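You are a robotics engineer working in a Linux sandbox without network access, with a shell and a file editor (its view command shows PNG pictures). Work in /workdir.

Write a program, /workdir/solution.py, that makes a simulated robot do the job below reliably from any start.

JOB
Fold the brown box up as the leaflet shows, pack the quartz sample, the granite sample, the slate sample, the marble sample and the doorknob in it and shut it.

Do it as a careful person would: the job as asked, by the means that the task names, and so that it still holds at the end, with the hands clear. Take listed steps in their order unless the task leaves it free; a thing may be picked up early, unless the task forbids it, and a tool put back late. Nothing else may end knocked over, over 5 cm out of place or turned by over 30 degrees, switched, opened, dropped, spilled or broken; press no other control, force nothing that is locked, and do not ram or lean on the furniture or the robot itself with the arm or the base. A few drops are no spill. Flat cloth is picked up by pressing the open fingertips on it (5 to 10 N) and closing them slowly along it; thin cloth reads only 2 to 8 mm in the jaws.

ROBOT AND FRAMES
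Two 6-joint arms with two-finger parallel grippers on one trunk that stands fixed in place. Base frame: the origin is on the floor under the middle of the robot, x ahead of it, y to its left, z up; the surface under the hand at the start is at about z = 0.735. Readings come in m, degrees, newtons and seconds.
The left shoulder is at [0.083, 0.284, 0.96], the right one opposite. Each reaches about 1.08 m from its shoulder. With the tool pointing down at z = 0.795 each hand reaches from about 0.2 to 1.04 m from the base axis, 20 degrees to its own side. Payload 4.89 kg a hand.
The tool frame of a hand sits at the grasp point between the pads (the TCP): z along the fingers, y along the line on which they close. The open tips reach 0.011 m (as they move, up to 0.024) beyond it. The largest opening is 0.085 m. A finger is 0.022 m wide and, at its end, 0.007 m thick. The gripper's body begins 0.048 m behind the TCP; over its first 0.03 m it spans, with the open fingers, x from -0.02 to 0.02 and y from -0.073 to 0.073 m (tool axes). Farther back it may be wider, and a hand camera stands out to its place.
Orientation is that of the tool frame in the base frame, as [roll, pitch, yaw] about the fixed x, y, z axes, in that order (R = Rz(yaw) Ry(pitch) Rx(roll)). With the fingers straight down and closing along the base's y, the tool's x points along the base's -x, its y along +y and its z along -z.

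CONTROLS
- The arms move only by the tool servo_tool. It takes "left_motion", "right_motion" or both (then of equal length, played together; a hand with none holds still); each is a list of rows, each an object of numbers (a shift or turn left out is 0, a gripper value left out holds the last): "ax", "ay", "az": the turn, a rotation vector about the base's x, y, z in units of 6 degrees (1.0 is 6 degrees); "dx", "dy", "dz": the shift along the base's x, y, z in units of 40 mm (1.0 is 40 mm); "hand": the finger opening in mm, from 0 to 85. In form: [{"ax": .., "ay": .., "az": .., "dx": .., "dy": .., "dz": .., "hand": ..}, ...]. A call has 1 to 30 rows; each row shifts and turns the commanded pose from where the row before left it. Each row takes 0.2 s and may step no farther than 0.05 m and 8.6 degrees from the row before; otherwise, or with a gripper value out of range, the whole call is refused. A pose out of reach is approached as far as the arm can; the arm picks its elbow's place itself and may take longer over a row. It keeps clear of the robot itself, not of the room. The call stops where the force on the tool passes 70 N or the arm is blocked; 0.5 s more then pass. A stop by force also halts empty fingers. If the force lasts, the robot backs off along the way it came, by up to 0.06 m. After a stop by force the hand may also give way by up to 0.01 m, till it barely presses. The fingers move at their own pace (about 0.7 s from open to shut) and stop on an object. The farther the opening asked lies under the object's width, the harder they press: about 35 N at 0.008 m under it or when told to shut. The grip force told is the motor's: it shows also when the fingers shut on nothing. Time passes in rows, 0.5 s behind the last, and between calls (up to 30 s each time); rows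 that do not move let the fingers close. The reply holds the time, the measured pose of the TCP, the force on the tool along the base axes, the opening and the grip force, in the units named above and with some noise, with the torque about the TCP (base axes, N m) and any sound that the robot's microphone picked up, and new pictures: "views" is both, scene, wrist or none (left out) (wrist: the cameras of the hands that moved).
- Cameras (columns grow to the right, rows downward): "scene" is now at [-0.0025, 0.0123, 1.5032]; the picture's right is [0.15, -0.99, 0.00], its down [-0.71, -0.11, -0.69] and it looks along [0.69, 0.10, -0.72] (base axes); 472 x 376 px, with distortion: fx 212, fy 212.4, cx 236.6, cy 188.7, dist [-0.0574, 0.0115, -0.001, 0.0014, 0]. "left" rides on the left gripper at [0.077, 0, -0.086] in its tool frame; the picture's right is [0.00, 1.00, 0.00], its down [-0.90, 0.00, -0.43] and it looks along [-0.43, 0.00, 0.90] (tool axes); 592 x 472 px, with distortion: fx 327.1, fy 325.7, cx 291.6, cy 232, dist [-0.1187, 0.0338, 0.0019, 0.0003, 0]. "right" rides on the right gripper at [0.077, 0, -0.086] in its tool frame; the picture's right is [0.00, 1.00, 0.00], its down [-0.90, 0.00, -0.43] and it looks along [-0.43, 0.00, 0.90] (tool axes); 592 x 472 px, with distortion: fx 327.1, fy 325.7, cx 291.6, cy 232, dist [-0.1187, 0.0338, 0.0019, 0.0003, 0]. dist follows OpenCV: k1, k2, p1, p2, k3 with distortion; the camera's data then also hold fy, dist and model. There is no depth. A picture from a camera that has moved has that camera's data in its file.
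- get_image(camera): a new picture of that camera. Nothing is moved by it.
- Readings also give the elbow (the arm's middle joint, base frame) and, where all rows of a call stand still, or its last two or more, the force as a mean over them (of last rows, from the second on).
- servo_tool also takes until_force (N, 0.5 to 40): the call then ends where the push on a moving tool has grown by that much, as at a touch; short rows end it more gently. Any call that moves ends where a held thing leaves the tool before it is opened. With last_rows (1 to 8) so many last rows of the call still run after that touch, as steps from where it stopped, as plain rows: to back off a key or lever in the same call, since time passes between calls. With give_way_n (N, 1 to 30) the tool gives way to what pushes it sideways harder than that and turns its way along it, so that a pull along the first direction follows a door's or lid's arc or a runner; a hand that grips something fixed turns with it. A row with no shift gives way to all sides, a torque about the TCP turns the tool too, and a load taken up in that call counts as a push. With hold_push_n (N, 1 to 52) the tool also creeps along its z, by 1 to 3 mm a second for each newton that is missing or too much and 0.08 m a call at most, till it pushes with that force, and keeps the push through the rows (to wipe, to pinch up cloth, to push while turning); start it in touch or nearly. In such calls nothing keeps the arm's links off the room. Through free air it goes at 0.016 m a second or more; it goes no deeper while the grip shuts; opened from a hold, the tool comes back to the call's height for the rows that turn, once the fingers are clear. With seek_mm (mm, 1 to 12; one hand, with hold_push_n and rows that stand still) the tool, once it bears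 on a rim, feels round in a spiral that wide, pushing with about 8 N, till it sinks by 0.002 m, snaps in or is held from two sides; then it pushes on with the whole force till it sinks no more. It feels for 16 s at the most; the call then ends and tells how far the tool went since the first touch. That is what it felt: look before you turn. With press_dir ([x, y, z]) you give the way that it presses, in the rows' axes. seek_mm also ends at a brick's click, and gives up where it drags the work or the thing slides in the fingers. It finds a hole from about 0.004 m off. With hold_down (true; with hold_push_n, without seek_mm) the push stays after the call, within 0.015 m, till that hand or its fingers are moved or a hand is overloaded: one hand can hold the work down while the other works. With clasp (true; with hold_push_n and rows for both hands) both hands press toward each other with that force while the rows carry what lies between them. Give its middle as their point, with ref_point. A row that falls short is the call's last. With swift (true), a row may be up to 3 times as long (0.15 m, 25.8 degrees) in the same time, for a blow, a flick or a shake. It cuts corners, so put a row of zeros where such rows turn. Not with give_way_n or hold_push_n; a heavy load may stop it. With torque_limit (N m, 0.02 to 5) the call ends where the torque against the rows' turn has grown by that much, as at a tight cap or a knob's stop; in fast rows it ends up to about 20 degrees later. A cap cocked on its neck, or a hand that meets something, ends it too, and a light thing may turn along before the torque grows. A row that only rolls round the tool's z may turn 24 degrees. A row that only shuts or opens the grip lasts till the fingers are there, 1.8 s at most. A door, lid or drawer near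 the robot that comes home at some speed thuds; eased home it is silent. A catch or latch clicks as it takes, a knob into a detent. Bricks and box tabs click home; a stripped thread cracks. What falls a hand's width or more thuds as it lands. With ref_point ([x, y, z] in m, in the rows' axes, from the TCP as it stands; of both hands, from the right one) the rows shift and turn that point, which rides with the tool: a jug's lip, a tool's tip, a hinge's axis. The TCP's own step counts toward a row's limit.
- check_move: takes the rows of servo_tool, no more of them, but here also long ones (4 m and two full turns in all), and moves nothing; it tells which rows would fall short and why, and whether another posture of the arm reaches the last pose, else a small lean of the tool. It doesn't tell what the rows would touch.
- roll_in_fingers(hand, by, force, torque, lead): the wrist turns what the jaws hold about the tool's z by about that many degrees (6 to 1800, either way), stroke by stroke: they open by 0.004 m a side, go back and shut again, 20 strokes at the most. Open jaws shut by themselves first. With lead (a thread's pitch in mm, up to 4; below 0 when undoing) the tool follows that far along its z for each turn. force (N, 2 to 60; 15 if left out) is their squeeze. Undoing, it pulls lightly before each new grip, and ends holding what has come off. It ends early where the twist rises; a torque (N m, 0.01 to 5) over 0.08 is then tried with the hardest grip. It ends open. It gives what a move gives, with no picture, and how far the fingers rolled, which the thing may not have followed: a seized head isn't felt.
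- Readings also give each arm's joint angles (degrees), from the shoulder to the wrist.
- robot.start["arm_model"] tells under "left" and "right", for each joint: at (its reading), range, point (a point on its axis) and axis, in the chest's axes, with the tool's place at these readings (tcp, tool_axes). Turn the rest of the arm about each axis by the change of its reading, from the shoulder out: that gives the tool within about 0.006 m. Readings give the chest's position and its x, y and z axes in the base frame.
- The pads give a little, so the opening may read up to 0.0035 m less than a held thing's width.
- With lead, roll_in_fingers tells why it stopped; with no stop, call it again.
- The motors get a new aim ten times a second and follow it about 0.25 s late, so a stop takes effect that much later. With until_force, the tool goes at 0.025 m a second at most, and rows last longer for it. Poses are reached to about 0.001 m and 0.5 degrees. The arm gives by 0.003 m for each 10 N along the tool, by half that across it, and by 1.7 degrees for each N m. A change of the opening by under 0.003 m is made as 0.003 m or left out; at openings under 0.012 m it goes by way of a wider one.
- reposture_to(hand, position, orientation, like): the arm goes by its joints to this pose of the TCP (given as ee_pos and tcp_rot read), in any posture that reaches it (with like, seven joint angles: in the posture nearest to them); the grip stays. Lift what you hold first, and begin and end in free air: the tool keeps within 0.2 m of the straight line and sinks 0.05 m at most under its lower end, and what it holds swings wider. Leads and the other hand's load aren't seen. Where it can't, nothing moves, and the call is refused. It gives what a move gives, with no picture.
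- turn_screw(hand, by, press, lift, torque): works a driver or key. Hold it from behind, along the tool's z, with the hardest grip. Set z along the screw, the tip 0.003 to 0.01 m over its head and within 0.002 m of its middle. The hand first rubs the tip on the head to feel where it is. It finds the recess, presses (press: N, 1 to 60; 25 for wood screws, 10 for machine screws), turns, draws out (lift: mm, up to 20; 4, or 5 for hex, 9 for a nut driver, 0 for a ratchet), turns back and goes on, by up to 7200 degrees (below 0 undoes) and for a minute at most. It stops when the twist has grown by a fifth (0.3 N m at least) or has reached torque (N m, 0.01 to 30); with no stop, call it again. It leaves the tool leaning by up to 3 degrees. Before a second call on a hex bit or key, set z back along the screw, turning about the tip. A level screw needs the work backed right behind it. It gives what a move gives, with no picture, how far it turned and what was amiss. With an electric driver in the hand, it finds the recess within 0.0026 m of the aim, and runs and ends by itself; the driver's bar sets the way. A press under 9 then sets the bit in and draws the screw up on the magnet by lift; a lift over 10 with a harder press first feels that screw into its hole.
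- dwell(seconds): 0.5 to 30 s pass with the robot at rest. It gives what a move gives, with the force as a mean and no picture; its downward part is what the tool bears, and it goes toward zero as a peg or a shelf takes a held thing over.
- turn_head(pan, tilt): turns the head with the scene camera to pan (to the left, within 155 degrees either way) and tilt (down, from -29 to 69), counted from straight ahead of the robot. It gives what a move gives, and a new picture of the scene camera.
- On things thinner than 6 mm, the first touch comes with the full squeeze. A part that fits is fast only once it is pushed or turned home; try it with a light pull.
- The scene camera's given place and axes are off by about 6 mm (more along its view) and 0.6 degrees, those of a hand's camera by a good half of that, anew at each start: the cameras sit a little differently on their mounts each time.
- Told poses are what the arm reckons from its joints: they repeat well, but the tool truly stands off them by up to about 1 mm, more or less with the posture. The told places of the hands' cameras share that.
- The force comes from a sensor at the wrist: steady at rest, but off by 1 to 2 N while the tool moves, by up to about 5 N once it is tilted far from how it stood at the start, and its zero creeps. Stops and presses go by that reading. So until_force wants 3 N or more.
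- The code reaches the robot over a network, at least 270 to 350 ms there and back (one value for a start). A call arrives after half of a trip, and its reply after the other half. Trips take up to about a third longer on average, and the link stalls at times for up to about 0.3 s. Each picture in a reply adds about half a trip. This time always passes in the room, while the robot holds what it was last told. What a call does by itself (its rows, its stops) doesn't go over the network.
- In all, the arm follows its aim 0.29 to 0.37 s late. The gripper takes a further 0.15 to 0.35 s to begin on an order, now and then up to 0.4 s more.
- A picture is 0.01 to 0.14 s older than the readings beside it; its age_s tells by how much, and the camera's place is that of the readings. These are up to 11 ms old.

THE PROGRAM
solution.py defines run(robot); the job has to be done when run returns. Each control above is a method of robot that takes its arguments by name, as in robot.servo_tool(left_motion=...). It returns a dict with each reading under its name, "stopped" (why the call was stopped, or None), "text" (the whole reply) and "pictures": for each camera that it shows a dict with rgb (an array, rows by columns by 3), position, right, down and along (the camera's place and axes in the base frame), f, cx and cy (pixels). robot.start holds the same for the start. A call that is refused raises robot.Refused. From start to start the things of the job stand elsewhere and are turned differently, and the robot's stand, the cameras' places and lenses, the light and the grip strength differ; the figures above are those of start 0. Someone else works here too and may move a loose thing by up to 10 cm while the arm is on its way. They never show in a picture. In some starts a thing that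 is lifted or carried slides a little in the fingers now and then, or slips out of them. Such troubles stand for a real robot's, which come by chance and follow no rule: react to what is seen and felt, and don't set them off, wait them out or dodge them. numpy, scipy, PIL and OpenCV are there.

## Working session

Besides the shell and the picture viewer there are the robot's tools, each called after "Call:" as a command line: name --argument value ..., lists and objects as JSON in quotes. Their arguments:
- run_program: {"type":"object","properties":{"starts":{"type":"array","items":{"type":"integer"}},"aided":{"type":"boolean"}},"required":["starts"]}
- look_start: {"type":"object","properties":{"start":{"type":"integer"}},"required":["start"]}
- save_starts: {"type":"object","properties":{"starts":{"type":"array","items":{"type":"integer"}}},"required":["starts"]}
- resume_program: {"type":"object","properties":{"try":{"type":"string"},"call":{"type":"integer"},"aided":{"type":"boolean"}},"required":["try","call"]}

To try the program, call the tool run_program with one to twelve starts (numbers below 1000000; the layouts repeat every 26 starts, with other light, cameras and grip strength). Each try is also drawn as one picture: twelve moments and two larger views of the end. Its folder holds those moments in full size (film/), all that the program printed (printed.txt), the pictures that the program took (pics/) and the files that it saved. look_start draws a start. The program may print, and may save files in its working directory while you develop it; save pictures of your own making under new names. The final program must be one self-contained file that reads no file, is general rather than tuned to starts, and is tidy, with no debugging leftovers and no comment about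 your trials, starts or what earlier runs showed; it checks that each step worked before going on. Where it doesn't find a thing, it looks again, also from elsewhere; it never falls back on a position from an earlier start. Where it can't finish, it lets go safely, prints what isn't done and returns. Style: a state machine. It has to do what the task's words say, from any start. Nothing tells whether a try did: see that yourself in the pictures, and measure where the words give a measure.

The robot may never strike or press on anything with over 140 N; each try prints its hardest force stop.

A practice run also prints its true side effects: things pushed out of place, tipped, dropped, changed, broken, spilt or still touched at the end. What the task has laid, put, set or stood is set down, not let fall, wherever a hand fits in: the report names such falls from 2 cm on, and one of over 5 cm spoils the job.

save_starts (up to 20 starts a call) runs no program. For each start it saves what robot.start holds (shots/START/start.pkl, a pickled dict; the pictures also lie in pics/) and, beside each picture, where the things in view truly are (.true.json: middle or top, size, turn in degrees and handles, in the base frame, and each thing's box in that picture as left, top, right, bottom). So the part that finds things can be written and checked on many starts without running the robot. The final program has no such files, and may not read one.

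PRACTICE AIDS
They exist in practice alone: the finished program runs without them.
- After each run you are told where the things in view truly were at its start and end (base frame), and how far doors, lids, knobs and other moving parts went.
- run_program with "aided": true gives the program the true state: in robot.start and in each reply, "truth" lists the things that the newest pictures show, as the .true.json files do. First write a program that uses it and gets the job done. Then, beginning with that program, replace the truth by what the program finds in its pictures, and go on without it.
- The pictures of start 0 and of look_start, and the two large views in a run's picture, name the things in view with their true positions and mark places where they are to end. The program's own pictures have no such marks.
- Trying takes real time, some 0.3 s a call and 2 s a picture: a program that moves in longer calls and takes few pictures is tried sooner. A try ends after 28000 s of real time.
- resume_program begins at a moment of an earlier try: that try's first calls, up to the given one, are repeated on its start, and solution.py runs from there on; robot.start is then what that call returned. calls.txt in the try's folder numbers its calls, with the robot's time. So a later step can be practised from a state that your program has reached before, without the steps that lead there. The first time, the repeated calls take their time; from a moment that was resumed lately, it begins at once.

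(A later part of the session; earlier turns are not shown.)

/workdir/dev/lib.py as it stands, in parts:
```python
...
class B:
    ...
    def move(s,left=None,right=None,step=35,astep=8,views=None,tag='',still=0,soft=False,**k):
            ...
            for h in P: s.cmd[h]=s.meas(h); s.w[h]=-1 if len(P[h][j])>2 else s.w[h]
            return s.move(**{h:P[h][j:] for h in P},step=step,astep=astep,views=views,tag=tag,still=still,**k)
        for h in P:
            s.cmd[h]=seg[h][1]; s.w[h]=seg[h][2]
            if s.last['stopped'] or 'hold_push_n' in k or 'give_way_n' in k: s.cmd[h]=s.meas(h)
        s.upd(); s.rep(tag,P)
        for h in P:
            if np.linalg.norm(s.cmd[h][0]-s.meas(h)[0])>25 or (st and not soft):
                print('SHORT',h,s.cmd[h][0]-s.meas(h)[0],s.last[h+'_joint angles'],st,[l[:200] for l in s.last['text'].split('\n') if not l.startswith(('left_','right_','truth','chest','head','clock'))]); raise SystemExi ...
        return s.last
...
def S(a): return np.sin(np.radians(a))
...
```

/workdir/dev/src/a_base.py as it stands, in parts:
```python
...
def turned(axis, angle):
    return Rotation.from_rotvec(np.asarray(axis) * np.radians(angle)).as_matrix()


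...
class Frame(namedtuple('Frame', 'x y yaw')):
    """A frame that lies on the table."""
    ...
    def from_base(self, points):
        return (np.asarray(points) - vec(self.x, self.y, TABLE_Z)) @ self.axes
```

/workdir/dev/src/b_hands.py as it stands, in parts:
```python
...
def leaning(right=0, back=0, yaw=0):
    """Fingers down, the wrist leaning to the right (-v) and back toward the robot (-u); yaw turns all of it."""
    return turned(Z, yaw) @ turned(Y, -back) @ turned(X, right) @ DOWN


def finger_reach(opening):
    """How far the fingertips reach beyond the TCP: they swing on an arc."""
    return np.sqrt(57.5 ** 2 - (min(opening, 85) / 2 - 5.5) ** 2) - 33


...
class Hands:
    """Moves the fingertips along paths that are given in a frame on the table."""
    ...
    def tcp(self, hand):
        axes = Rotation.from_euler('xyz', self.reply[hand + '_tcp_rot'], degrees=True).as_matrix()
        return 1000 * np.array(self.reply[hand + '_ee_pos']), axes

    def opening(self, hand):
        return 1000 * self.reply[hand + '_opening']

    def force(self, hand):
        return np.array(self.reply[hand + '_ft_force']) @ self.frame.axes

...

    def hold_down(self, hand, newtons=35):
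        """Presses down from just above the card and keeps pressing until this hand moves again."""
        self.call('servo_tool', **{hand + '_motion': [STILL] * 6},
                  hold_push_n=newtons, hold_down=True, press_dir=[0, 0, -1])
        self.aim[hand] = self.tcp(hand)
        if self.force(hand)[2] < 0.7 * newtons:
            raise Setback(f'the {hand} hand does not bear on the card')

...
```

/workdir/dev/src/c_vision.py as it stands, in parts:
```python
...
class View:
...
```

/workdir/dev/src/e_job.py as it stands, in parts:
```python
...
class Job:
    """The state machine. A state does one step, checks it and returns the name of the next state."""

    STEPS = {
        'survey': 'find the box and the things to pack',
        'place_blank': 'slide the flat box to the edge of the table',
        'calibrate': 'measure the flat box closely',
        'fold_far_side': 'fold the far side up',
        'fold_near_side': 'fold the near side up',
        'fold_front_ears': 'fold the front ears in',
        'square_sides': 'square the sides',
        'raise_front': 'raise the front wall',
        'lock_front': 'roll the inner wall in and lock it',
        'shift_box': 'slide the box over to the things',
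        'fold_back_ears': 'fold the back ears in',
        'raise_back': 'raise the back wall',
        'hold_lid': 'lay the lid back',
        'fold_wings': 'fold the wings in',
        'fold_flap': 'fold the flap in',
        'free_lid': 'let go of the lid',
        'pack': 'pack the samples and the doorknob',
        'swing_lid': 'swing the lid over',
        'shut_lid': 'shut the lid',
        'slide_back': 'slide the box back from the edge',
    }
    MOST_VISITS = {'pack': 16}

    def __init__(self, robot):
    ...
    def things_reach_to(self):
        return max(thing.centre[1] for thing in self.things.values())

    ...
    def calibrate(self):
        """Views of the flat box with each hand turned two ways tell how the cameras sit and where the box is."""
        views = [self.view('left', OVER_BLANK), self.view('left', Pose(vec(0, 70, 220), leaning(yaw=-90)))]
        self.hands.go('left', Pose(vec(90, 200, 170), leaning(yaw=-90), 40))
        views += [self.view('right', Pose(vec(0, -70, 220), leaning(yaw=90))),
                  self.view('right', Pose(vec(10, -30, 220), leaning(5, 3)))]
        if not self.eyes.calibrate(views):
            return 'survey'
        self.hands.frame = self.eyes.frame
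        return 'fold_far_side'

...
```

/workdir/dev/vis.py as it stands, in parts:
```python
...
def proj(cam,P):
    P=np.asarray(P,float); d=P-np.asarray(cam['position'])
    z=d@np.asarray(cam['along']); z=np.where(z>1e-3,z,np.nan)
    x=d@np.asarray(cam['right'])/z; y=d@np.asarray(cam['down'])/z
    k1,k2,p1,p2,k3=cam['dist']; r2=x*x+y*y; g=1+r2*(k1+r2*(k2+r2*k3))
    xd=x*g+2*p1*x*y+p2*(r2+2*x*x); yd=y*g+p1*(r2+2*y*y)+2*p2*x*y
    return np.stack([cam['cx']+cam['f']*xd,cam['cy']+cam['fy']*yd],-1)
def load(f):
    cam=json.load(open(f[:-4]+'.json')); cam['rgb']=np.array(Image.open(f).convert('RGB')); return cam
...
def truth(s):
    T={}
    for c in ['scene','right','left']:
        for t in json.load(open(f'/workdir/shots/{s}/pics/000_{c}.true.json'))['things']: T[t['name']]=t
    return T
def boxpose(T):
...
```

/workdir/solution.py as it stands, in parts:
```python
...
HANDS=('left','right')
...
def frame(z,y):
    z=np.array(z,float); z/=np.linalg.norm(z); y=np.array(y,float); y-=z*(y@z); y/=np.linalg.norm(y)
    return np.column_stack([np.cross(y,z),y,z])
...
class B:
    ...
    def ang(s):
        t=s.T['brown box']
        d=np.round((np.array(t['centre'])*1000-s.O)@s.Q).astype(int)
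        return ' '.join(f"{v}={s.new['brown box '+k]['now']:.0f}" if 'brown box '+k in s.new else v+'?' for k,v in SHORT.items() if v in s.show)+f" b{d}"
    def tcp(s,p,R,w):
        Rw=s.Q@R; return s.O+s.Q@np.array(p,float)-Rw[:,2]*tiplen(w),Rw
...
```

```bash
cd /workdir/dev && cat > shim.py <<'E'


# ================= DEV SHIM (never in the final program) =================
import pickle, io, copy, time
from PIL import Image
TRUE_NAME = {'near side': 'left side', 'far side': 'right side', 'near front ear': 'left front ear', 'far front ear': 'right front ear',
             'near back ear': 'left back ear', 'far back ear': 'right back ear', 'near wing': 'left lid wing', 'far wing': 'right lid wing',
             'flap': 'lid flap', **{k: k for k in ('front wall', 'wall top', 'inner wall', 'back wall', 'lid')}}
SHORT = dict(zip(TRUE_NAME, 'ns fs nfe ffe nbe fbe nw fw fl F T I B lid'.split()))
PIVOT = {'back wall': (0, 81.6), 'front wall': (0, -81.6), 'near side': (-76.5, 0), 'far side': (76.5, 0), 'lid': (0, 129.7), 'flap': (0, 282.8),
         'near wing': (-72, 206.4), 'far wing': (72, 206.4)}
class D: truth = {}; new = {}; ang = {}; state = ''; n = 0; job = None; trace = None; log = None; last = None
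def note(reply):
    if 'truth' in reply:
        D.new = {t['name']: t for t in reply['truth']}; D.truth.update(D.new)
        for k, v in TRUE_NAME.items():
            if 'brown box ' + v in D.new: D.ang[k] = D.new['brown box ' + v]['now']
def true_frame(lid_only=False):
    A, B = [], []
    for k, p in PIVOT.items():
        t = D.new.get('brown box ' + TRUE_NAME[k])
        on_lid = k in ('lid', 'flap', 'near wing', 'far wing')
        if t is None or (lid_only and not on_lid and k != 'back wall'): continue
        if not lid_only and on_lid and (abs(D.ang.get('back wall', 0)) > 2 or abs(D.ang.get('lid', 0)) > 2): continue
        A.append(p); B.append(np.array(t['pivot'][:2]) * 1000)
    if not lid_only and 'brown box' in D.new: A.append((0, 0)); B.append(np.array(D.new['brown box']['centre'][:2]) * 1000)
    if len(A) < 2: return None
    A, B = np.array(A, float), np.array(B); a, b = A - A.mean(0), B - B.mean(0)
    yaw = np.degrees(np.arctan2((a[:, 0] * b[:, 1] - a[:, 1] * b[:, 0]).sum(), (a * b).sum()))
    c = B.mean(0) - turned(Z, yaw)[:2, :2] @ A.mean(0)
    return Frame(c[0], c[1], yaw)
def angs(names=None): return ' '.join(f"{SHORT[k]}={D.new['brown box ' + v]['now']:.0f}" for k, v in TRUE_NAME.items() if 'brown box ' + v in D.new and (k in names if names else abs(D.new['brown box ' + v]['now']) > 3))
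def tr(*a):
    if D.trace is None: D.trace = open('trace.txt', 'w')
    print(*a, file=D.trace, flush=True)
def rec(kind, views, **k):
    if FAKE: return
    if D.log is None: D.log = open('log.pkl', 'wb')
    pickle.dump(dict(kind=kind, state=D.state, n=D.n, views=[v.raw for v in views], truth=D.new, all_truth=dict(D.truth), ang=dict(D.ang), **k), D.log); D.log.flush()
_call = Hands.call
def call(self, control, **a):
    r = _call(self, control, **a); D.n += 1; note(r); D.last = r
    extra = [l[:160] for l in r['text'].split('\n') if l and not l.startswith(('clock', 'left_', 'right_', 'chest', 'head', 'truth', 'pictures'))]
    hs = [h for h in HANDS if h + '_motion' in a]; f = true_frame()
    with np.printoptions(suppress=True, precision=1):
        tr(f"#{D.n} t{r['clock']:.0f} {D.state} {control[:5]}", *[f"{h[0].upper()}{self.frame.from_base(self.tcp(h)[0] + finger_reach(self.opening(h)) * self.tcp(h)[1][:, 2])} f{self.force(h)} w{self.opening(h):.1f}" for h in hs],
           '|', angs(), '' if f is None else f"b{self.frame.from_base(vec(f.x, f.y, TABLE_Z))[:2]} {f.yaw - self.frame.yaw:.1f}", *extra)
    return r
Hands.call = call
_view = View.__init__
def view_init(self, hands, hand):
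    _view(self, hands, hand); r = hands.reply
    if FAKE: return
    p = dict(r['pictures'][hand]); b = io.BytesIO(); Image.fromarray(p['rgb']).save(b, 'PNG', compress_level=1); p['rgb'] = b.getvalue()
    self.raw = dict(hand=hand, picture=p, reply={k: v for k, v in r.items() if k not in ('pictures', 'truth', 'text', 'arm_model')}, truth=D.new)
View.__init__ = view_init
RealEyes = Eyes
class TruthEyes(RealEyes):
    def find_blank(self, view):
        f = true_frame()
        if f: self.frame = f
        return bool(f)
    def table_edge(self, view):
        b = D.truth.get('blue swatch board')
        key = tuple(round(v, 3) for v in START_BOX[:2])
        return min(EDGES, key=lambda e: np.hypot(e[0] - key[0], e[1] - key[1]))[2]
    def calibrate(self, views):
        self.frame = true_frame(); return True
    def track(self, view, names, lid_only=False):
        f = true_frame(lid_only)
        if f: self.frame = f
        self.angles.update({k: D.new['brown box ' + TRUE_NAME[k]]['now'] for k in names if 'brown box ' + TRUE_NAME[k] in D.new})
        return True
    def things(self, view):
        return {k: Thing(np.array(D.new[k]['centre']) * 1000, D.new[k]['yaw'] + 90 * (D.new[k]['size'][0] < D.new[k]['size'][1])) for k in THINGS if k in D.new}
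Base = TruthEyes if USE_TRUTH else RealEyes
class Eyes(Base):
    def _do(self, kind, views, *a):
        pre = dict(frame=self.frame and tuple(self.frame), angles=dict(self.angles), extra=copy.deepcopy(getattr(self, 'mounts', None))); t0 = time.process_time()
        out = getattr(Base, kind)(self, *a)
        rec(kind, views, pre=pre, args=a[1:], frame=self.frame and tuple(self.frame), angles=dict(self.angles), true_frame=(lambda f: f and tuple(f))(true_frame(kind == 'track' and len(a) > 2 and a[2])),
            out={k: (v.centre, v.yaw) for k, v in out.items()} if kind == 'things' else out)
        with np.printoptions(suppress=True, precision=1):
            tr('   EYES', kind, {k: (v.centre, round(v.yaw)) for k, v in out.items()} if kind == 'things' else out, self.frame and np.array(self.frame),
               {SHORT[k]: round(self.angles[k]) for k in a[1]} if kind == 'track' else '', f'cpu {time.process_time() - t0:.1f}')
        return out
    def find_blank(self, v): return self._do('find_blank', [v], v)
    def table_edge(self, v): return self._do('table_edge', [v], v)
    def calibrate(self, vs): return self._do('calibrate', vs, vs)
    def track(self, v, names, lid_only=False): return self._do('track', [v], v, names, lid_only)
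    def things(self, v, *a): return self._do('things', [v], v, *a)
class Stop(BaseException): pass
def wrap(name):
    f = getattr(Job, name)
    def g(self):
        D.state = name; n0 = D.n
        if name == STOP_AT: raise Stop
        if not FAKE:
            pickle.dump({**{k: v for k, v in self.__dict__.items() if k not in ('hands', 'eyes')}, 'state': name, 'frame': self.hands.frame, 'aim': self.hands.aim, 'told': self.hands.told_opening} | {'eyes': self.eyes.__dict__}, open('/dev/null', 'wb')) if 0 else None
            tr(f'== {name} n={D.n} SNAP', repr(dict(state=name, holder=self.holder, edge=self.edge, frame=tuple(map(float, self.hands.frame)), angles={k: round(float(v), 1) for k, v in self.eyes.angles.items()}, packed=self.packed,
               things={k: (list(map(float, v.centre)), float(v.yaw)) for k, v in self.things.items()}, bent_to={k: float(v) for k, v in self.bent_to.items()}, visits=dict(self.visits), told={k: float(v) for k, v in self.hands.told_opening.items()},
               mounts={k: list(map(float, v)) for k, v in getattr(self.eyes, 'mounts', {}).items()})))
        nxt = f(self)
        if nxt == name and name != 'pack' or VERBOSE: print(f"#{D.n} {name}->{nxt} t{self.hands.reply['clock']:.0f}", angs())
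        return nxt
    setattr(Job, name, g)
for _n in Job.STEPS: wrap(_n)
def run(robot):
    global START_BOX
    note(robot.start); START_BOX = D.truth['brown box']['centre'] if 'brown box' in D.truth else None
    job = D.job = Job(robot); state = 'survey'
    if SNAP:
        state = SNAP['state']; D.n = SNAP.get('n', 0); job.holder = SNAP['holder']; job.edge = SNAP['edge']; job.hands.frame = job.eyes.frame = Frame(*SNAP['frame']); job.eyes.angles.update(SNAP['angles'])
        job.packed = SNAP['packed']; job.things = {k: Thing(np.array(v[0]), v[1]) for k, v in SNAP['things'].items()}; job.bent_to = SNAP['bent_to']; job.visits.update(SNAP['visits']); job.visits[state] -= 1
        job.hands.told_opening.update(SNAP['told'])
        if SNAP.get('mounts'): job.eyes.mounts = {k: np.array(v) for k, v in SNAP['mounts'].items()}
    try: job.run(state)
    except Stop: pass
    print('END', f"t{job.hands.reply['clock']:.0f}", f'n{D.n}', angs(), {k: v for k, v in job.visits.items() if v > (6 if k == 'pack' else 1)})
E
cat > build.py <<'E'
"""build.py [final] [truth=0/1] [stop=state] [verbose=1] [snap=RUN:n] [out=path]"""
import sys,glob,json,re,ast
o=dict(a.split('=',1) if '=' in a else (a,'1') for a in sys.argv[1:])
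src=''.join(open(f).read() for f in sorted(glob.glob('/workdir/dev/src/*.py')))
if 'final' not in o:
    snap=None
    if 'snap' in o:
        r,n=o['snap'].split(':')
        for l in open(glob.glob(f'/workdir/runs/{r}*/trace.txt')[0]):
            if l.startswith('==') and f' n={n} ' in l: snap=eval(l.split('SNAP',1)[1]); snap['n']=int(n)
        assert snap
    E=json.load(open('/workdir/dev/edges.json'))
    src+=f"\n\nFAKE={int(o.get('fake',0))}; USE_TRUTH={int(o.get('truth',0))}; STOP_AT={o.get('stop')!r}; VERBOSE={int(o.get('verbose',0))}; SNAP={snap!r}; EDGES={E!r}\n"+open('/workdir/dev/shim.py').read()
    if 'extra' in o: src+='\n'+open(o['extra']).read()
open(o.get('out','/workdir/solution.py'),'w').write(src)
E
python3 - <<'E'
import sys,json; sys.path.insert(0,'.'); from vis import *
import pickle
# table edge per layout from the left start picture
E=[]
for s in range(26):
    T=truth(s); st=pickle.load(open(f'../shots/{s}/start.pkl','rb')); cam=st['pictures']['left']; c=T['brown box']['centre']
    xs=np.arange(.5,.75,.001); ys=np.arange(c[1]-.2,c[1]+.4,.005)
    P=np.stack(np.broadcast_arrays(xs[:,None],ys[None],.735),-1); m=np.nan_to_num(proj(cam,P),nan=-9).astype(np.float32)
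    im=cv2.remap(cam['rgb'],m[...,0],m[...,1],cv2.INTER_LINEAR).astype(float); ok=(m[...,1]>1)&(m[...,0]>1)&(m[...,0]<590)
    ch=np.log((im[...,0]+3)/(im[...,2]+3)); ch[~ok]=np.nan
    g=np.nanmedian(ch[4:]-ch[:-4],1); g=np.nan_to_num(g); e=xs[2+np.argmax(g)]
    print(s,round(e,3),round(g.max(),2),end=' | '); E.append((c[0],c[1],float(round(e/.05)*50)))
json.dump(E,open('edges.json','w'))
E
```

```text
0 0.552 0.25 | 1 0.589 0.31 | 2 0.596 0.02 | 3 0.587 0.3 | 4 0.543 0.28 | 5 0.588 0.34 | 6 0.548 0.17 | 7 0.556 0.03 | 8 0.599 0.3 | 9 0.6 0.34 | 10 0.637 0.3 | 11 0.648 0.22 | 12 0.548 0.25 | 13 0.633 0.31 | 14 0.679 0.31 | 15 0.642 0.26 | 16 0.638 0.29 | 17 0.595 0.37 | 18 0.642 0.27 | 19 0.634 0.34 | 20 0.641 0.3 | 21 0.694 0.29 | 22 0.593 0.31 | 23 0.638 0.37 | 24 0.544 0.27 | 25 0.647 0.25 | <stdin>:11: RuntimeWarning: All-NaN slice encountered
```

```bash
cd /workdir/dev && python3 - <<'E'
import sys,json; sys.path.insert(0,'.'); from vis import *
import pickle
for s in (2,7,14,13,19):
    T=truth(s); st=pickle.load(open(f'../shots/{s}/start.pkl','rb'))
    for h in ('left','right'):
        cam=st['pictures'][h]
        xs=np.arange(.5,.75,.001); ys=np.arange(-.3,.5,.005)
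        P=np.stack(np.broadcast_arrays(xs[:,None],ys[None],.735),-1); m=np.nan_to_num(proj(cam,P),nan=-9).astype(np.float32)
        im=cv2.remap(cam['rgb'],m[...,0],m[...,1],cv2.INTER_LINEAR).astype(float); ok=(m[...,1]>1)&(m[...,0]>1)&(m[...,0]<590)
        ch=np.log((im[...,0]+3)/(im[...,2]+3)); ch[~ok]=np.nan
        g=np.nan_to_num(np.nanmedian(ch[4:]-ch[:-4],1)); print(s,h,np.round(cam['position'],2),round(xs[2+np.argmax(g)],3),round(g.max(),2),T['quartz sample']['centre'] if 'quartz sample' in T else '')
E
cat > fake.py <<'E'
"""kinematic stand-in: runs the dev build with nominal outcomes, checks reach of every row"""
import sys,json,pickle,subprocess,numpy as np
sys.path.insert(0,'/workdir/dev'); import kin,vis
from scipy.spatial.transform import Rotation as Rot
subprocess.run('python3 /workdir/dev/build.py fake=1 truth=1 out=/workdir/dev/fake_sol.py',shell=True)
import fake_sol as S
class Refused(Exception): pass
class Fake:
    Refused=Refused
    def __init__(s,k):
        s.st=pickle.load(open(f'/workdir/shots/{k}/start.pkl','rb')); s.T=vis.truth(k); s.t=0; s.bad={}; s.calls=0; s.pics=0; s.margin={}
        s.p={h:np.array(s.st[h+'_ee_pos']) for h in S.HANDS}; s.R={h:Rot.from_euler('xyz',s.st[h+'_tcp_rot'],degrees=True).as_matrix() for h in S.HANDS}
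        s.w={h:85. for h in S.HANDS}; s.q={h:np.array(s.st[h+'_joint angles'])[kin.IDX] for h in S.HANDS}; s.f={h:np.zeros(3) for h in S.HANDS}
        s.start=s.rep(); s.start['truth']=list(s.T.values())
    def rep(s):
        r=dict(stopped=None,text='heard: click, click',clock=s.t,pictures={'left':None,'right':None})
        for h in S.HANDS:
            w=s.w[h]
            if S.D.state=='lock_front' and w==0: w=9.2
            if S.D.state=='pack' and w in (26,22): w+=10
            r.update({h+'_ee_pos':s.p[h].tolist(),h+'_tcp_rot':Rot.from_matrix(s.R[h]).as_euler('xyz',degrees=True).tolist(),h+'_opening':w/1000,h+'_ft_force':s.f[h].tolist()})
        return r
    def servo_tool(s,**k):
        s.calls+=1
        for h in S.HANDS:
            rows=k.get(h+'_motion')
            if not rows: continue
            assert len(rows)<=30
            s.f[h]=np.array([0,0,35.]) if k.get('hold_down') else np.zeros(3)
            for i,r in enumerate(rows):
                d=np.array([r.get(a,0) for a in ('dx','dy','dz')])*.04; a=np.array([r.get(a,0) for a in ('ax','ay','az')])*6
                assert np.linalg.norm(d)<=.05 and np.linalg.norm(a)<=8.6
                s.p[h]=s.p[h]+d; s.R[h]=Rot.from_rotvec(a,degrees=True).as_matrix()@s.R[h]; s.w[h]=r.get('hand',s.w[h])
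                if (i%3==2 or i==len(rows)-1) and (d.any() or a.any()) or i==len(rows)-1:
                    q,e=kin.ik(h,s.p[h],s.R[h],s.q[h]); s.q[h]=q; key=(S.D.state,h[0])
                    if e>1: s.bad[key]=max(s.bad.get(key,0),round(e))
                    elif q[2]<14: s.margin[key]=min(s.margin.get(key,99),round(q[2]))
                    if q[2]<10: s.q[h]=np.r_[q[:2],15,q[3:]]
        s.t+=len(rows)*.2+.85
        return s.rep()
    def dwell(s,seconds): s.t+=seconds+.35; return s.rep()
    def get_image(s,camera): s.t+=.5; s.pics+=1; return s.rep()
NOM={'fold_far_side':{'far side':91},'fold_near_side':{'near side':91,'near front ear':-30,'far front ear':-30},'fold_front_ears':{'near front ear':81,'far front ear':81,'near side':82,'far side':84},
 'square_sides':{'near side':90,'far side':90},'shift_box':{'near back ear':-28,'far back ear':-28},'fold_flap':{'flap':68},'free_lid':{'back wall':31}}
def one(k):
    r=Fake(k); E=S.TruthEyes; S.D.truth={}; 
    c,yaw=vis.boxpose({n:t for n,t in r.T.items() if 'centre' in t})
    def fb(self,v):
        self.frame=S.Frame(c[0]*1000,c[1]*1000,np.degrees(yaw)) if S.D.state=='survey' else S.D.job.hands.frame; return True
    def track(self,v,names,lid_only=False): self.angles.update(NOM.get(S.D.state,{})); return True
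    E.find_blank=fb; E.track=track; E.calibrate=lambda s,v:True
    E.things=lambda s,v:{n:S.Thing(np.array(r.T[n]['centre'])*1000,r.T[n]['yaw']+90*(r.T[n]['size'][0]<r.T[n]['size'][1])) for n in S.THINGS}
    op=S.peel; S.peel=lambda *a,**k:op(*a,**k) or True
    S.run(r); S.peel=op
    print(k,'edge',S.D.job.edge,'y',round(S.D.job.things_reach_to()),'calls',r.calls,'pics',r.pics,'BAD',r.bad,'tight',r.margin,flush=True)
if __name__=='__main__':
    import os; os.chdir('/tmp')
    for k in sys.argv[1:]: one(int(k))
E
time python3 fake.py 0 2>&1 | tail -20
```

```text
2 left [0.54 0.31 1.13] 0.596 0.02 [0.72, -0.091, 0.753]
2 right [ 0.59 -0.22  1.07] 0.599 0.33 [0.72, -0.091, 0.753]
7 left [0.47 0.11 1.07] 0.598 0.03 [0.72, -0.241, 0.753]
7 right [ 0.51 -0.32  1.09] 0.592 0.24 [0.72, -0.241, 0.753]
14 left [0.49 0.18 1.06] 0.679 0.27 [0.813, -0.15, 0.753]
14 right [ 0.45 -0.21  1.16] 0.676 0.23 [0.813, -0.15, 0.753]
13 left [0.46 0.15 1.1 ] 0.634 0.24 [0.77, -0.191, 0.753]
13 right [ 0.43 -0.23  1.11] 0.63 0.22 [0.77, -0.191, 0.753]
19 left [0.52 0.29 1.1 ] 0.633 0.32 [0.766, -0.052, 0.753]
19 right [ 0.46 -0.16  1.12] 0.635 0.32 [0.766, -0.052, 0.753]
  File "/workdir/dev/fake_sol.py", line 712, in place_blank
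    hands.go('left', at_height(press, 70), press)
    ~~~~~~~~^^^^^^^^^^^^^^^^^^^^^^^^^^^^^^^^^^^^^
  File "/workdir/dev/fake_sol.py", line 269, in go
    return self.move(**{hand: path}, **how)
           ~~~~~~~~~^^^^^^^^^^^^^^^^^^^^^^^
  File "/workdir/dev/fake_sol.py", line 243, in move
    stop = self.play({hand: part + [STILL] * rest for hand, part in rows.items()}, options)
  File "/workdir/dev/fake_sol.py", line 232, in play
    stopped = self.call('servo_tool', **motions, **options)['stopped']
              ~~~~~~~~~^^^^^^^^^^^^^^^^^^^^^^^^^^^^^^^^^^^^
  File "/workdir/dev/fake_sol.py", line 1022, in call
    r = _call(self, control, **a); D.n += 1; note(r); D.last = r
  File "/workdir/dev/fake_sol.py", line 180, in call
    self.reply = getattr(self.robot, control)(**arguments)
                 ~~~~~~~~~~~~~~~~~~~~~~~~~~~~^^^^^^^^^^^^^
  File "/workdir/dev/fake.py", line 39, in servo_tool
    s.t+=len(rows)*.2+.85
         ~~~^^^^^^
TypeError: object of type 'NoneType' has no len()<stdin>:11: RuntimeWarning: All-NaN slice encountered

real	0m0.977s
user	0m0.773s
sys	0m0.119s
```

```bash
cd /workdir/dev && python3 - <<'E'
import json
E=json.load(open('edges.json')); E[7][2]=600.; json.dump(E,open('edges.json','w')); print([e[2] for e in E])
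s=open('fake.py').read().replace("s.t+=len(rows)*.2+.85","s.t+=len(k.get('left_motion') or k['right_motion'])*.2+.85"); open('fake.py','w').write(s)
E
wc -l src/*; time python3 fake.py 0 2>&1 | tail -20
```

```text
[550.0, 600.0, 600.0, 600.0, 550.0, 600.0, 550.0, 600.0, 600.0, 600.0, 650.0, 650.0, 550.0, 650.0, 700.0, 650.0, 650.0, 600.0, 650.0, 650.0, 650.0, 700.0, 600.0, 650.0, 550.0, 650.0]
  132 src/a_base.py
  172 src/b_hands.py
   19 src/c_vision.py
  220 src/d_moves.py
  434 src/e_job.py
  977 total
The box is folded, packed and shut.
END t496 n240  {}
0 edge 550.0 y -23 calls 207 pics 29 BAD {} tight {}
real	0m5.892s
user	0m5.403s
sys	0m0.083s
```

```bash
cd /workdir/dev && (python3 fake.py 1 2 3 4 5 6 7 8 9 10 11 12 13 2>&1 | grep -v '^The box\|^END' > /tmp/f1.txt & python3 fake.py 14 15 16 17 18 19 20 21 22 23 24 25 2>&1 | grep -v '^The box\|^END' > /tmp/f2.txt; wait); cat /tmp/f1.txt /tmp/f2.txt
```

```text
1 edge 600.0 y -134 calls 207 pics 29 BAD {} tight {}
2 edge 600.0 y -23 calls 207 pics 29 BAD {} tight {}
3 edge 600.0 y -182 calls 207 pics 29 BAD {} tight {}
4 edge 550.0 y -124 calls 207 pics 29 BAD {} tight {}
5 edge 600.0 y -73 calls 207 pics 29 BAD {} tight {}
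6 edge 550.0 y -73 calls 207 pics 29 BAD {} tight {}
7 edge 600.0 y -173 calls 207 pics 29 BAD {} tight {}
8 edge 600.0 y -73 calls 207 pics 29 BAD {} tight {}
9 edge 600.0 y -175 calls 207 pics 29 BAD {} tight {}
10 edge 650.0 y -23 calls 207 pics 29 BAD {} tight {}
11 edge 650.0 y -129 calls 207 pics 29 BAD {} tight {}
12 edge 550.0 y -127 calls 207 pics 29 BAD {} tight {}
13 edge 650.0 y -123 calls 207 pics 29 BAD {} tight {}
14 edge 700.0 y -82 calls 207 pics 29 BAD {} tight {}
15 edge 650.0 y -176 calls 207 pics 29 BAD {} tight {}
16 edge 650.0 y -123 calls 207 pics 29 BAD {} tight {}
17 edge 600.0 y -88 calls 207 pics 29 BAD {} tight {}
18 edge 650.0 y -73 calls 207 pics 29 BAD {} tight {}
19 edge 650.0 y 19 calls 207 pics 29 BAD {('calibrate', 'r'): 5} tight {}
20 edge 650.0 y -86 calls 207 pics 29 BAD {} tight {}
21 edge 700.0 y -86 calls 207 pics 29 BAD {} tight {}
22 edge 600.0 y -34 calls 207 pics 29 BAD {} tight {}
23 edge 650.0 y -31 calls 207 pics 29 BAD {} tight {}
24 edge 550.0 y -91 calls 207 pics 29 BAD {} tight {}
25 edge 650.0 y -23 calls 207 pics 29 BAD {} tight {}
```

```bash
cd /workdir/dev && python3 - <<'E'
p='src/e_job.py'; s=open(p).read()
s=s.replace("Pose(vec(10, -30, 220), leaning(5, 3))","Pose(vec(10, -50, 215), leaning(12, 5))")
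open(p,'w').write(s)
E
python3 build.py truth=1 stop=fold_near_side verbose=1
```

```text
(no output)
```

Call:
run_program --starts '[5,18,24,10]' --aided true

```text
start 5: the program crashed; ended at 1 s after 1 calls; force stops 0; side effects: none; picture: runs/027_start5/film.png
truly, at the start (base frame, m): brown box middle [0.794, 0.19, 0.738], turned -8.0 degrees; quartz sample middle [0.72, -0.141, 0.753], turned -90.0 degrees; brown box inside top [0.794, 0.192, 0.74], turned -8.0 degrees; granite sample middle [0.72, -0.073, 0.753], turned -90.0 degrees; slate sample middle [0.806, -0.141, 0.753], turned -90.0 degrees; marble sample middle [0.806, -0.073, 0.753], turned -90.0 degrees; doorknob middle [0.882, -0.107, 0.754], turned -90.0 degrees; brown box left side middle [0.694, 0.205, 0.737], turned to 0.1 degrees (shut 90.0, open 0.0); brown box left front ear middle [0.679, 0.099, 0.737], turned to 0.1 degrees (shut 90.0, open 0.0); brown box left back ear middle [0.71, 0.309, 0.737], turned to -0.0 degrees (shut 90.0, open 0.0); blue swatch board middle [0.8, -0.107, 0.739], turned -90.0 degrees; brown box front wall middle [0.779, 0.086, 0.738], turned to -0.1 degrees (shut 90.0, open 0.0); brown box wall top middle [0.775, 0.059, 0.738], turned to -0.0 degrees (shut 90.0, open 0.0); brown box inner wall middle [0.771, 0.032, 0.738], turned to -0.0 degrees (shut 90.0, open 0.0); brown box back wall middle [0.809, 0.295, 0.738], turned to -0.2 degrees (shut 90.0, open 0.0); brown box left lid wing middle [0.734, 0.411, 0.737], turned to 0.0 degrees (shut 90.0, open 0.0)
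truly, at the end (base frame, m): brown box middle [0.794, 0.19, 0.738], turned -8.0 degrees; quartz sample middle [0.72, -0.141, 0.753], turned -90.0 degrees; brown box inside top [0.794, 0.192, 0.74], turned -8.0 degrees; granite sample middle [0.72, -0.073, 0.753], turned -90.0 degrees; slate sample middle [0.806, -0.141, 0.753], turned -90.0 degrees; marble sample middle [0.806, -0.073, 0.753], turned -90.0 degrees; doorknob middle [0.882, -0.107, 0.754], turned -90.0 degrees; brown box left side middle [0.694, 0.205, 0.737], turned to 0.1 degrees (shut 90.0, open 0.0); brown box left front ear middle [0.679, 0.099, 0.737], turned to 0.1 degrees (shut 90.0, open 0.0); brown box left back ear middle [0.71, 0.309, 0.737], turned to -0.0 degrees (shut 90.0, open 0.0); blue swatch board middle [0.8, -0.107, 0.739], turned -90.0 degrees; brown box front wall middle [0.779, 0.086, 0.738], turned to -0.1 degrees (shut 90.0, open 0.0); brown box wall top middle [0.775, 0.059, 0.738], turned to -0.0 degrees (shut 90.0, open 0.0); brown box inner wall middle [0.771, 0.032, 0.738], turned to -0.0 degrees (shut 90.0, open 0.0); brown box back wall middle [0.809, 0.295, 0.738], turned to -0.2 degrees (shut 90.0, open 0.0); brown box left lid wing middle [0.734, 0.411, 0.737], turned to 0.0 degrees (shut 90.0, open 0.0)
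truly, parts that move: brown box left side turns from 90 (shut) to 0 (open) degrees: 0.1 at the start, 0.1 to 0.1 on the way, 0.1 at the end; brown box left front ear turns from 90 (shut) to 0 (open) degrees: 0.1 at the start, 0.1 to 0.1 on the way, 0.1 at the end; brown box left back ear turns from 90 (shut) to 0 (open) degrees: -0 at the start, -0 to -0 on the way, -0 at the end; brown box front wall turns from 90 (shut) to 0 (open) degrees: -0.1 at the start, -0.1 to -0.1 on the way, -0.1 at the end; brown box wall top turns from 90 (shut) to 0 (open) degrees: -0 at the start, -0 to -0 on the way, -0 at the end; brown box inner wall turns from 90 (shut) to 0 (open) degrees: -0 at the start, -0 to -0 on the way, -0 at the end; brown box back wall turns from 90 (shut) to 0 (open) degrees: -0.2 at the start, -0.2 to -0.2 on the way, -0.2 at the end; brown box left lid wing turns from 90 (shut) to 0 (open) degrees: 0 at the start, 0 to 0 on the way, 0 at the end
Traceback (most recent call last):
  File "solution.py", line 1097, in run
    try: job.run(state)
         ~~~~~~~^^^^^^^
  File "solution.py", line 605, in run
    state = getattr(self, state)()
  File "solution.py", line 1083, in g
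    nxt = f(self)
  File "solution.py", line 676, in survey
    view = self.view('left', x and Pose(hands.frame.from_base(vec(x, y, TABLE_Z + 330)), leaning(back=8)))
  File "solution.py", line 631, in view
    return View(self.hands, hand)
  File "solution.py", line 1032, in view_init
    _view(self, hands, hand); r = hands.reply
    ~~~~~^^^^^^^^^^^^^^^^^^^
  File "solution.py", line 317, in __init__
    self.picture = hands.picture(hand)
                   ~~~~~~~~~~~~~^^^^^^
  File "solution.py", line 303, in picture
    return self.call('get_image', camera=hand)['pictures'][hand]
           ~~~~~~~~~^^^^^^^^^^^^^^^^^^^^^^^^^^
  File "solution.py", line 1026, in call
    tr(f"#{D.n} t{r['clock']:.0f} {D.state} {control[:5]}", *[f"{h[0].upper()}{self.frame.from_base(self.tcp(h)[0] + finger_reach(self.opening(h)) * self.tcp(h)[1][:, 2])} f{self.force(h)} w{self.opening(h):.1f}" for h in hs],
                  ~^^^^^^^^^
KeyError: 'clock'

start 18: the program crashed; ended at 0 s after 1 calls; force stops 0; side effects: none; picture: runs/027_start18/film.png
truly, at the start (base frame, m): brown box middle [0.815, 0.201, 0.736], turned 32.0 degrees; quartz sample middle [0.742, -0.141, 0.753], turned -91.0 degrees; brown box inside top [0.814, 0.202, 0.738], turned 32.0 degrees; granite sample middle [0.742, -0.073, 0.753], turned -91.0 degrees; slate sample middle [0.828, -0.142, 0.753], turned -91.0 degrees; marble sample middle [0.828, -0.074, 0.753], turned -91.0 degrees; doorknob middle [0.904, -0.108, 0.754], turned -91.0 degrees; brown box left lid wing middle [0.627, 0.331, 0.736], turned to 0.0 degrees (shut 90.0, open 0.0); brown box left back ear middle [0.674, 0.237, 0.736], turned to 0.0 degrees (shut 90.0, open 0.0); blue swatch board middle [0.822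, -0.107, 0.739], turned -91.0 degrees; brown box lid middle [0.706, 0.376, 0.736], turned to -0.0 degrees (shut 90.0, open 0.0); brown box back wall middle [0.759, 0.29, 0.736], turned to -0.0 degrees (shut 90.0, open 0.0); brown box lid flap middle [0.655, 0.457, 0.736], turned to 0.0 degrees (shut 90.0, open 0.0); brown box right lid wing middle [0.781, 0.426, 0.736], turned to 0.0 degrees (shut 90.0, open 0.0); brown box left side middle [0.729, 0.147, 0.736], turned to 0.0 degrees (shut 90.0, open 0.0); brown box right back ear middle [0.844, 0.343, 0.736], turned to 0.0 degrees (shut 90.0, open 0.0)
truly, at the end (base frame, m): brown box middle [0.815, 0.201, 0.736], turned 32.0 degrees; quartz sample middle [0.742, -0.141, 0.753], turned -91.0 degrees; brown box inside top [0.814, 0.202, 0.738], turned 32.0 degrees; granite sample middle [0.742, -0.073, 0.753], turned -91.0 degrees; slate sample middle [0.828, -0.142, 0.753], turned -91.0 degrees; marble sample middle [0.828, -0.074, 0.753], turned -91.0 degrees; doorknob middle [0.904, -0.108, 0.754], turned -91.0 degrees; brown box left lid wing middle [0.627, 0.331, 0.736], turned to 0.0 degrees (shut 90.0, open 0.0); brown box left back ear middle [0.674, 0.237, 0.736], turned to 0.0 degrees (shut 90.0, open 0.0); blue swatch board middle [0.822, -0.107, 0.739], turned -91.0 degrees; brown box lid middle [0.706, 0.376, 0.736], turned to -0.0 degrees (shut 90.0, open 0.0); brown box back wall middle [0.759, 0.29, 0.736], turned to -0.0 degrees (shut 90.0, open 0.0); brown box lid flap middle [0.655, 0.457, 0.736], turned to 0.0 degrees (shut 90.0, open 0.0); brown box right lid wing middle [0.781, 0.426, 0.736], turned to 0.0 degrees (shut 90.0, open 0.0); brown box left side middle [0.729, 0.147, 0.736],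 turned to 0.0 degrees (shut 90.0, open 0.0); brown box right back ear middle [0.844, 0.343, 0.736], turned to 0.0 degrees (shut 90.0, open 0.0)
truly, parts that move: brown box left lid wing turns from 90 (shut) to 0 (open) degrees: 0 at the start, 0 to 0 on the way, 0 at the end; brown box left back ear turns from 90 (shut) to 0 (open) degrees: 0 at the start, 0 to 0 on the way, 0 at the end; brown box lid turns from 90 (shut) to 0 (open) degrees: -0 at the start, -0 to -0 on the way, -0 at the end; brown box back wall turns from 90 (shut) to 0 (open) degrees: -0 at the start, -0 to -0 on the way, -0 at the end; brown box lid flap turns from 90 (shut) to 0 (open) degrees: 0 at the start, 0 to 0 on the way, 0 at the end; brown box right lid wing turns from 90 (shut) to 0 (open) degrees: 0 at the start, 0 to 0 on the way, 0 at the end; brown box left side turns from 90 (shut) to 0 (open) degrees: 0 at the start, 0 to 0 on the way, 0 at the end; brown box right back ear turns from 90 (shut) to 0 (open) degrees: 0 at the start, 0 to 0 on the way, 0 at the end
Traceback (most recent call last):
  File "solution.py", line 1097, in run
    try: job.run(state)
         ~~~~~~~^^^^^^^
  File "solution.py", line 605, in run
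    state = getattr(self, state)()
  File "solution.py", line 1083, in g
    nxt = f(self)
  File "solution.py", line 676, in survey
    view = self.view('left', x and Pose(hands.frame.from_base(vec(x, y, TABLE_Z + 330)), leaning(back=8)))
  File "solution.py", line 631, in view
    return View(self.hands, hand)
  File "solution.py", line 1032, in view_init
    _view(self, hands, hand); r = hands.reply
    ~~~~~^^^^^^^^^^^^^^^^^^^
  File "solution.py", line 317, in __init__
    self.picture = hands.picture(hand)
                   ~~~~~~~~~~~~~^^^^^^
  File "solution.py", line 303, in picture
    return self.call('get_image', camera=hand)['pictures'][hand]
           ~~~~~~~~~^^^^^^^^^^^^^^^^^^^^^^^^^^
  File "solution.py", line 1026, in call
    tr(f"#{D.n} t{r['clock']:.0f} {D.state} {control[:5]}", *[f"{h[0].upper()}{self.frame.from_base(self.tcp(h)[0] + finger_reach(self.opening(h)) * self.tcp(h)[1][:, 2])} f{self.force(h)} w{self.opening(h):.1f}" for h in hs],
                  ~^^^^^^^^^
KeyError: 'clock'

start 24: the program crashed; ended at 1 s after 1 calls; force stops 0; side effects: none; picture: runs/027_start24/film.png
truly, at the start (base frame, m): brown box middle [0.698, 0.205, 0.737], turned -31.0 degrees; quartz sample middle [0.647, -0.171, 0.753], turned -82.0 degrees; brown box inside top [0.698, 0.206, 0.738], turned -31.0 degrees; granite sample middle [0.637, -0.104, 0.753], turned -82.0 degrees; slate sample middle [0.732, -0.159, 0.753], turned -82.0 degrees; marble sample middle [0.722, -0.091, 0.753], turned -82.0 degrees; doorknob middle [0.802, -0.114, 0.754], turned -82.0 degrees; brown box left front ear middle [0.556, 0.163, 0.737], turned to 0.0 degrees (shut 90.0, open 0.0); brown box left side middle [0.611, 0.256, 0.737],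 turned to 0.1 degrees (shut 90.0, open 0.0); blue swatch board middle [0.721, -0.126, 0.739], turned -82.0 degrees; brown box front wall middle [0.644, 0.114, 0.737], turned to -0.0 degrees (shut 90.0, open 0.0); brown box wall top middle [0.63, 0.09, 0.737], turned to 0.0 degrees (shut 90.0, open 0.0); brown box inner wall middle [0.616, 0.067, 0.737], turned to 0.0 degrees (shut 90.0, open 0.0); brown box left back ear middle [0.665, 0.346, 0.737], turned to 0.0 degrees (shut 90.0, open 0.0); brown box back wall middle [0.751, 0.296, 0.737], turned to 0.5 degrees (shut 90.0, open 0.0); brown box right front ear middle [0.73, 0.061, 0.737], turned to -0.0 degrees (shut 90.0, open 0.0)
truly, at the end (base frame, m): brown box middle [0.698, 0.205, 0.737], turned -31.0 degrees; quartz sample middle [0.647, -0.171, 0.753], turned -82.0 degrees; brown box inside top [0.698, 0.206, 0.738], turned -31.0 degrees; granite sample middle [0.637, -0.104, 0.753], turned -82.0 degrees; slate sample middle [0.732, -0.159, 0.753], turned -82.0 degrees; marble sample middle [0.722, -0.091, 0.753], turned -82.0 degrees; doorknob middle [0.802, -0.114, 0.754], turned -82.0 degrees; brown box left front ear middle [0.556, 0.163, 0.737], turned to 0.0 degrees (shut 90.0, open 0.0); brown box left side middle [0.611, 0.256, 0.737], turned to 0.1 degrees (shut 90.0, open 0.0); blue swatch board middle [0.721, -0.126, 0.739], turned -82.0 degrees; brown box front wall middle [0.644, 0.114, 0.737], turned to -0.0 degrees (shut 90.0, open 0.0); brown box wall top middle [0.63, 0.09, 0.737], turned to 0.0 degrees (shut 90.0, open 0.0); brown box inner wall middle [0.616, 0.067, 0.737], turned to 0.0 degrees (shut 90.0, open 0.0); brown box left back ear middle [0.665, 0.346, 0.737], turned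 to 0.0 degrees (shut 90.0, open 0.0); brown box back wall middle [0.751, 0.296, 0.737], turned to 0.5 degrees (shut 90.0, open 0.0); brown box right front ear middle [0.73, 0.061, 0.737], turned to -0.0 degrees (shut 90.0, open 0.0)
truly, parts that move: brown box left front ear turns from 90 (shut) to 0 (open) degrees: 0 at the start, 0 to 0 on the way, 0 at the end; brown box left side turns from 90 (shut) to 0 (open) degrees: 0.1 at the start, 0.1 to 0.1 on the way, 0.1 at the end; brown box front wall turns from 90 (shut) to 0 (open) degrees: -0 at the start, -0 to -0 on the way, -0 at the end; brown box wall top turns from 90 (shut) to 0 (open) degrees: 0 at the start, 0 to 0 on the way, 0 at the end; brown box inner wall turns from 90 (shut) to 0 (open) degrees: 0 at the start, 0 to 0 on the way, 0 at the end; brown box left back ear turns from 90 (shut) to 0 (open) degrees: 0 at the start, 0 to 0 on the way, 0 at the end; brown box back wall turns from 90 (shut) to 0 (open) degrees: 0.5 at the start, 0.5 to 0.5 on the way, 0.5 at the end; brown box right front ear turns from 90 (shut) to 0 (open) degrees: -0 at the start, -0 to -0 on the way, -0 at the end
Traceback (most recent call last):
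  File "solution.py", line 1097, in run
    try: job.run(state)
         ~~~~~~~^^^^^^^
  File "solution.py", line 605, in run
    state = getattr(self, state)()
  File "solution.py", line 1083, in g
    nxt = f(self)
  File "solution.py", line 676, in survey
    view = self.view('left', x and Pose(hands.frame.from_base(vec(x, y, TABLE_Z + 330)), leaning(back=8)))
  File "solution.py", line 631, in view
    return View(self.hands, hand)
  File "solution.py", line 1032, in view_init
    _view(self, hands, hand); r = hands.reply
    ~~~~~^^^^^^^^^^^^^^^^^^^
  File "solution.py", line 317, in __init__
    self.picture = hands.picture(hand)
                   ~~~~~~~~~~~~~^^^^^^
  File "solution.py", line 303, in picture
    return self.call('get_image', camera=hand)['pictures'][hand]
           ~~~~~~~~~^^^^^^^^^^^^^^^^^^^^^^^^^^
  File "solution.py", line 1026, in call
    tr(f"#{D.n} t{r['clock']:.0f} {D.state} {control[:5]}", *[f"{h[0].upper()}{self.frame.from_base(self.tcp(h)[0] + finger_reach(self.opening(h)) * self.tcp(h)[1][:, 2])} f{self.force(h)} w{self.opening(h):.1f}" for h in hs],
                  ~^^^^^^^^^
KeyError: 'clock'

start 10: the program crashed; ended at 1 s after 1 calls; force stops 0; side effects: none; picture: runs/027_start10/film.png
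truly, at the start (base frame, m): brown box middle [0.869, 0.236, 0.738], turned -5.0 degrees; quartz sample middle [0.77, -0.091, 0.753], turned -90.0 degrees; brown box inside top [0.869, 0.237, 0.74], turned -5.0 degrees; granite sample middle [0.77, -0.023, 0.753], turned -90.0 degrees; slate sample middle [0.856, -0.091, 0.753], turned -90.0 degrees; marble sample middle [0.856, -0.023, 0.753], turned -90.0 degrees; doorknob middle [0.932, -0.057, 0.754], turned -90.0 degrees; brown box left side middle [0.768, 0.245, 0.737], turned to 0.2 degrees (shut 90.0, open 0.0); brown box left back ear middle [0.779, 0.35, 0.738], turned to -0.0 degrees (shut 90.0, open 0.0); brown box left front ear middle [0.759, 0.138, 0.737], turned to 0.5 degrees (shut 90.0, open 0.0); brown box left lid wing middle [0.798, 0.453, 0.737], turned to 0.0 degrees (shut 90.0, open 0.0); brown box back wall middle [0.879, 0.341, 0.739], turned to -0.7 degrees (shut 90.0, open 0.0); brown box front wall middle [0.859, 0.13, 0.738], turned to 0.3 degrees (shut 90.0, open 0.0); brown box wall top middle [0.856, 0.103, 0.737], turned to 0.0 degrees (shut 90.0, open 0.0); brown box inner wall middle [0.854, 0.076, 0.737], turned to 0.0 degrees (shut 90.0, open 0.0); blue swatch board middle [0.85, -0.057, 0.739], turned -90.0 degrees
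truly, at the end (base frame, m): brown box middle [0.869, 0.236, 0.738], turned -5.0 degrees; quartz sample middle [0.77, -0.091, 0.753], turned -90.0 degrees; brown box inside top [0.869, 0.237, 0.74], turned -5.0 degrees; granite sample middle [0.77, -0.023, 0.753], turned -90.0 degrees; slate sample middle [0.856, -0.091, 0.753], turned -90.0 degrees; marble sample middle [0.856, -0.023, 0.753], turned -90.0 degrees; doorknob middle [0.932, -0.057, 0.754], turned -90.0 degrees; brown box left side middle [0.768, 0.245, 0.737], turned to 0.2 degrees (shut 90.0, open 0.0); brown box left back ear middle [0.779, 0.35, 0.738], turned to -0.0 degrees (shut 90.0, open 0.0); brown box left front ear middle [0.759, 0.138, 0.737], turned to 0.5 degrees (shut 90.0, open 0.0); brown box left lid wing middle [0.798, 0.453, 0.737], turned to 0.0 degrees (shut 90.0, open 0.0); brown box back wall middle [0.879, 0.341, 0.739], turned to -0.7 degrees (shut 90.0, open 0.0); brown box front wall middle [0.859, 0.13, 0.738], turned to 0.3 degrees (shut 90.0, open 0.0); brown box wall top middle [0.856, 0.103, 0.737], turned to 0.0 degrees (shut 90.0, open 0.0); brown box inner wall middle [0.854, 0.076, 0.737], turned to 0.0 degrees (shut 90.0, open 0.0); blue swatch board middle [0.85, -0.057, 0.739], turned -90.0 degrees
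truly, parts that move: brown box left side turns from 90 (shut) to 0 (open) degrees: 0.2 at the start, 0.2 to 0.2 on the way, 0.2 at the end; brown box left back ear turns from 90 (shut) to 0 (open) degrees: -0 at the start, -0 to -0 on the way, -0 at the end; brown box left front ear turns from 90 (shut) to 0 (open) degrees: 0.5 at the start, 0.5 to 0.5 on the way, 0.5 at the end; brown box left lid wing turns from 90 (shut) to 0 (open) degrees: 0 at the start, 0 to 0 on the way, 0 at the end; brown box back wall turns from 90 (shut) to 0 (open) degrees: -0.7 at the start, -0.7 to -0.7 on the way, -0.7 at the end; brown box front wall turns from 90 (shut) to 0 (open) degrees: 0.3 at the start, 0.3 to 0.3 on the way, 0.3 at the end; brown box wall top turns from 90 (shut) to 0 (open) degrees: 0 at the start, 0 to 0 on the way, 0 at the end; brown box inner wall turns from 90 (shut) to 0 (open) degrees: 0 at the start, 0 to 0 on the way, 0 at the end
Traceback (most recent call last):
  File "solution.py", line 1097, in run
    try: job.run(state)
         ~~~~~~~^^^^^^^
  File "solution.py", line 605, in run
    state = getattr(self, state)()
  File "solution.py", line 1083, in g
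    nxt = f(self)
  File "solution.py", line 676, in survey
    view = self.view('left', x and Pose(hands.frame.from_base(vec(x, y, TABLE_Z + 330)), leaning(back=8)))
  File "solution.py", line 631, in view
    return View(self.hands, hand)
  File "solution.py", line 1032, in view_init
    _view(self, hands, hand); r = hands.reply
    ~~~~~^^^^^^^^^^^^^^^^^^^
  File "solution.py", line 317, in __init__
    self.picture = hands.picture(hand)
                   ~~~~~~~~~~~~~^^^^^^
  File "solution.py", line 303, in picture
    return self.call('get_image', camera=hand)['pictures'][hand]
           ~~~~~~~~~^^^^^^^^^^^^^^^^^^^^^^^^^^
  File "solution.py", line 1026, in call
    tr(f"#{D.n} t{r['clock']:.0f} {D.state} {control[:5]}", *[f"{h[0].upper()}{self.frame.from_base(self.tcp(h)[0] + finger_reach(self.opening(h)) * self.tcp(h)[1][:, 2])} f{self.force(h)} w{self.opening(h):.1f}" for h in hs],
                  ~^^^^^^^^^
KeyError: 'clock'
```

```bash
ls /workdir/runs | tail -5
```

```text
026_start0
027_start10
027_start18
027_start24
027_start5
```

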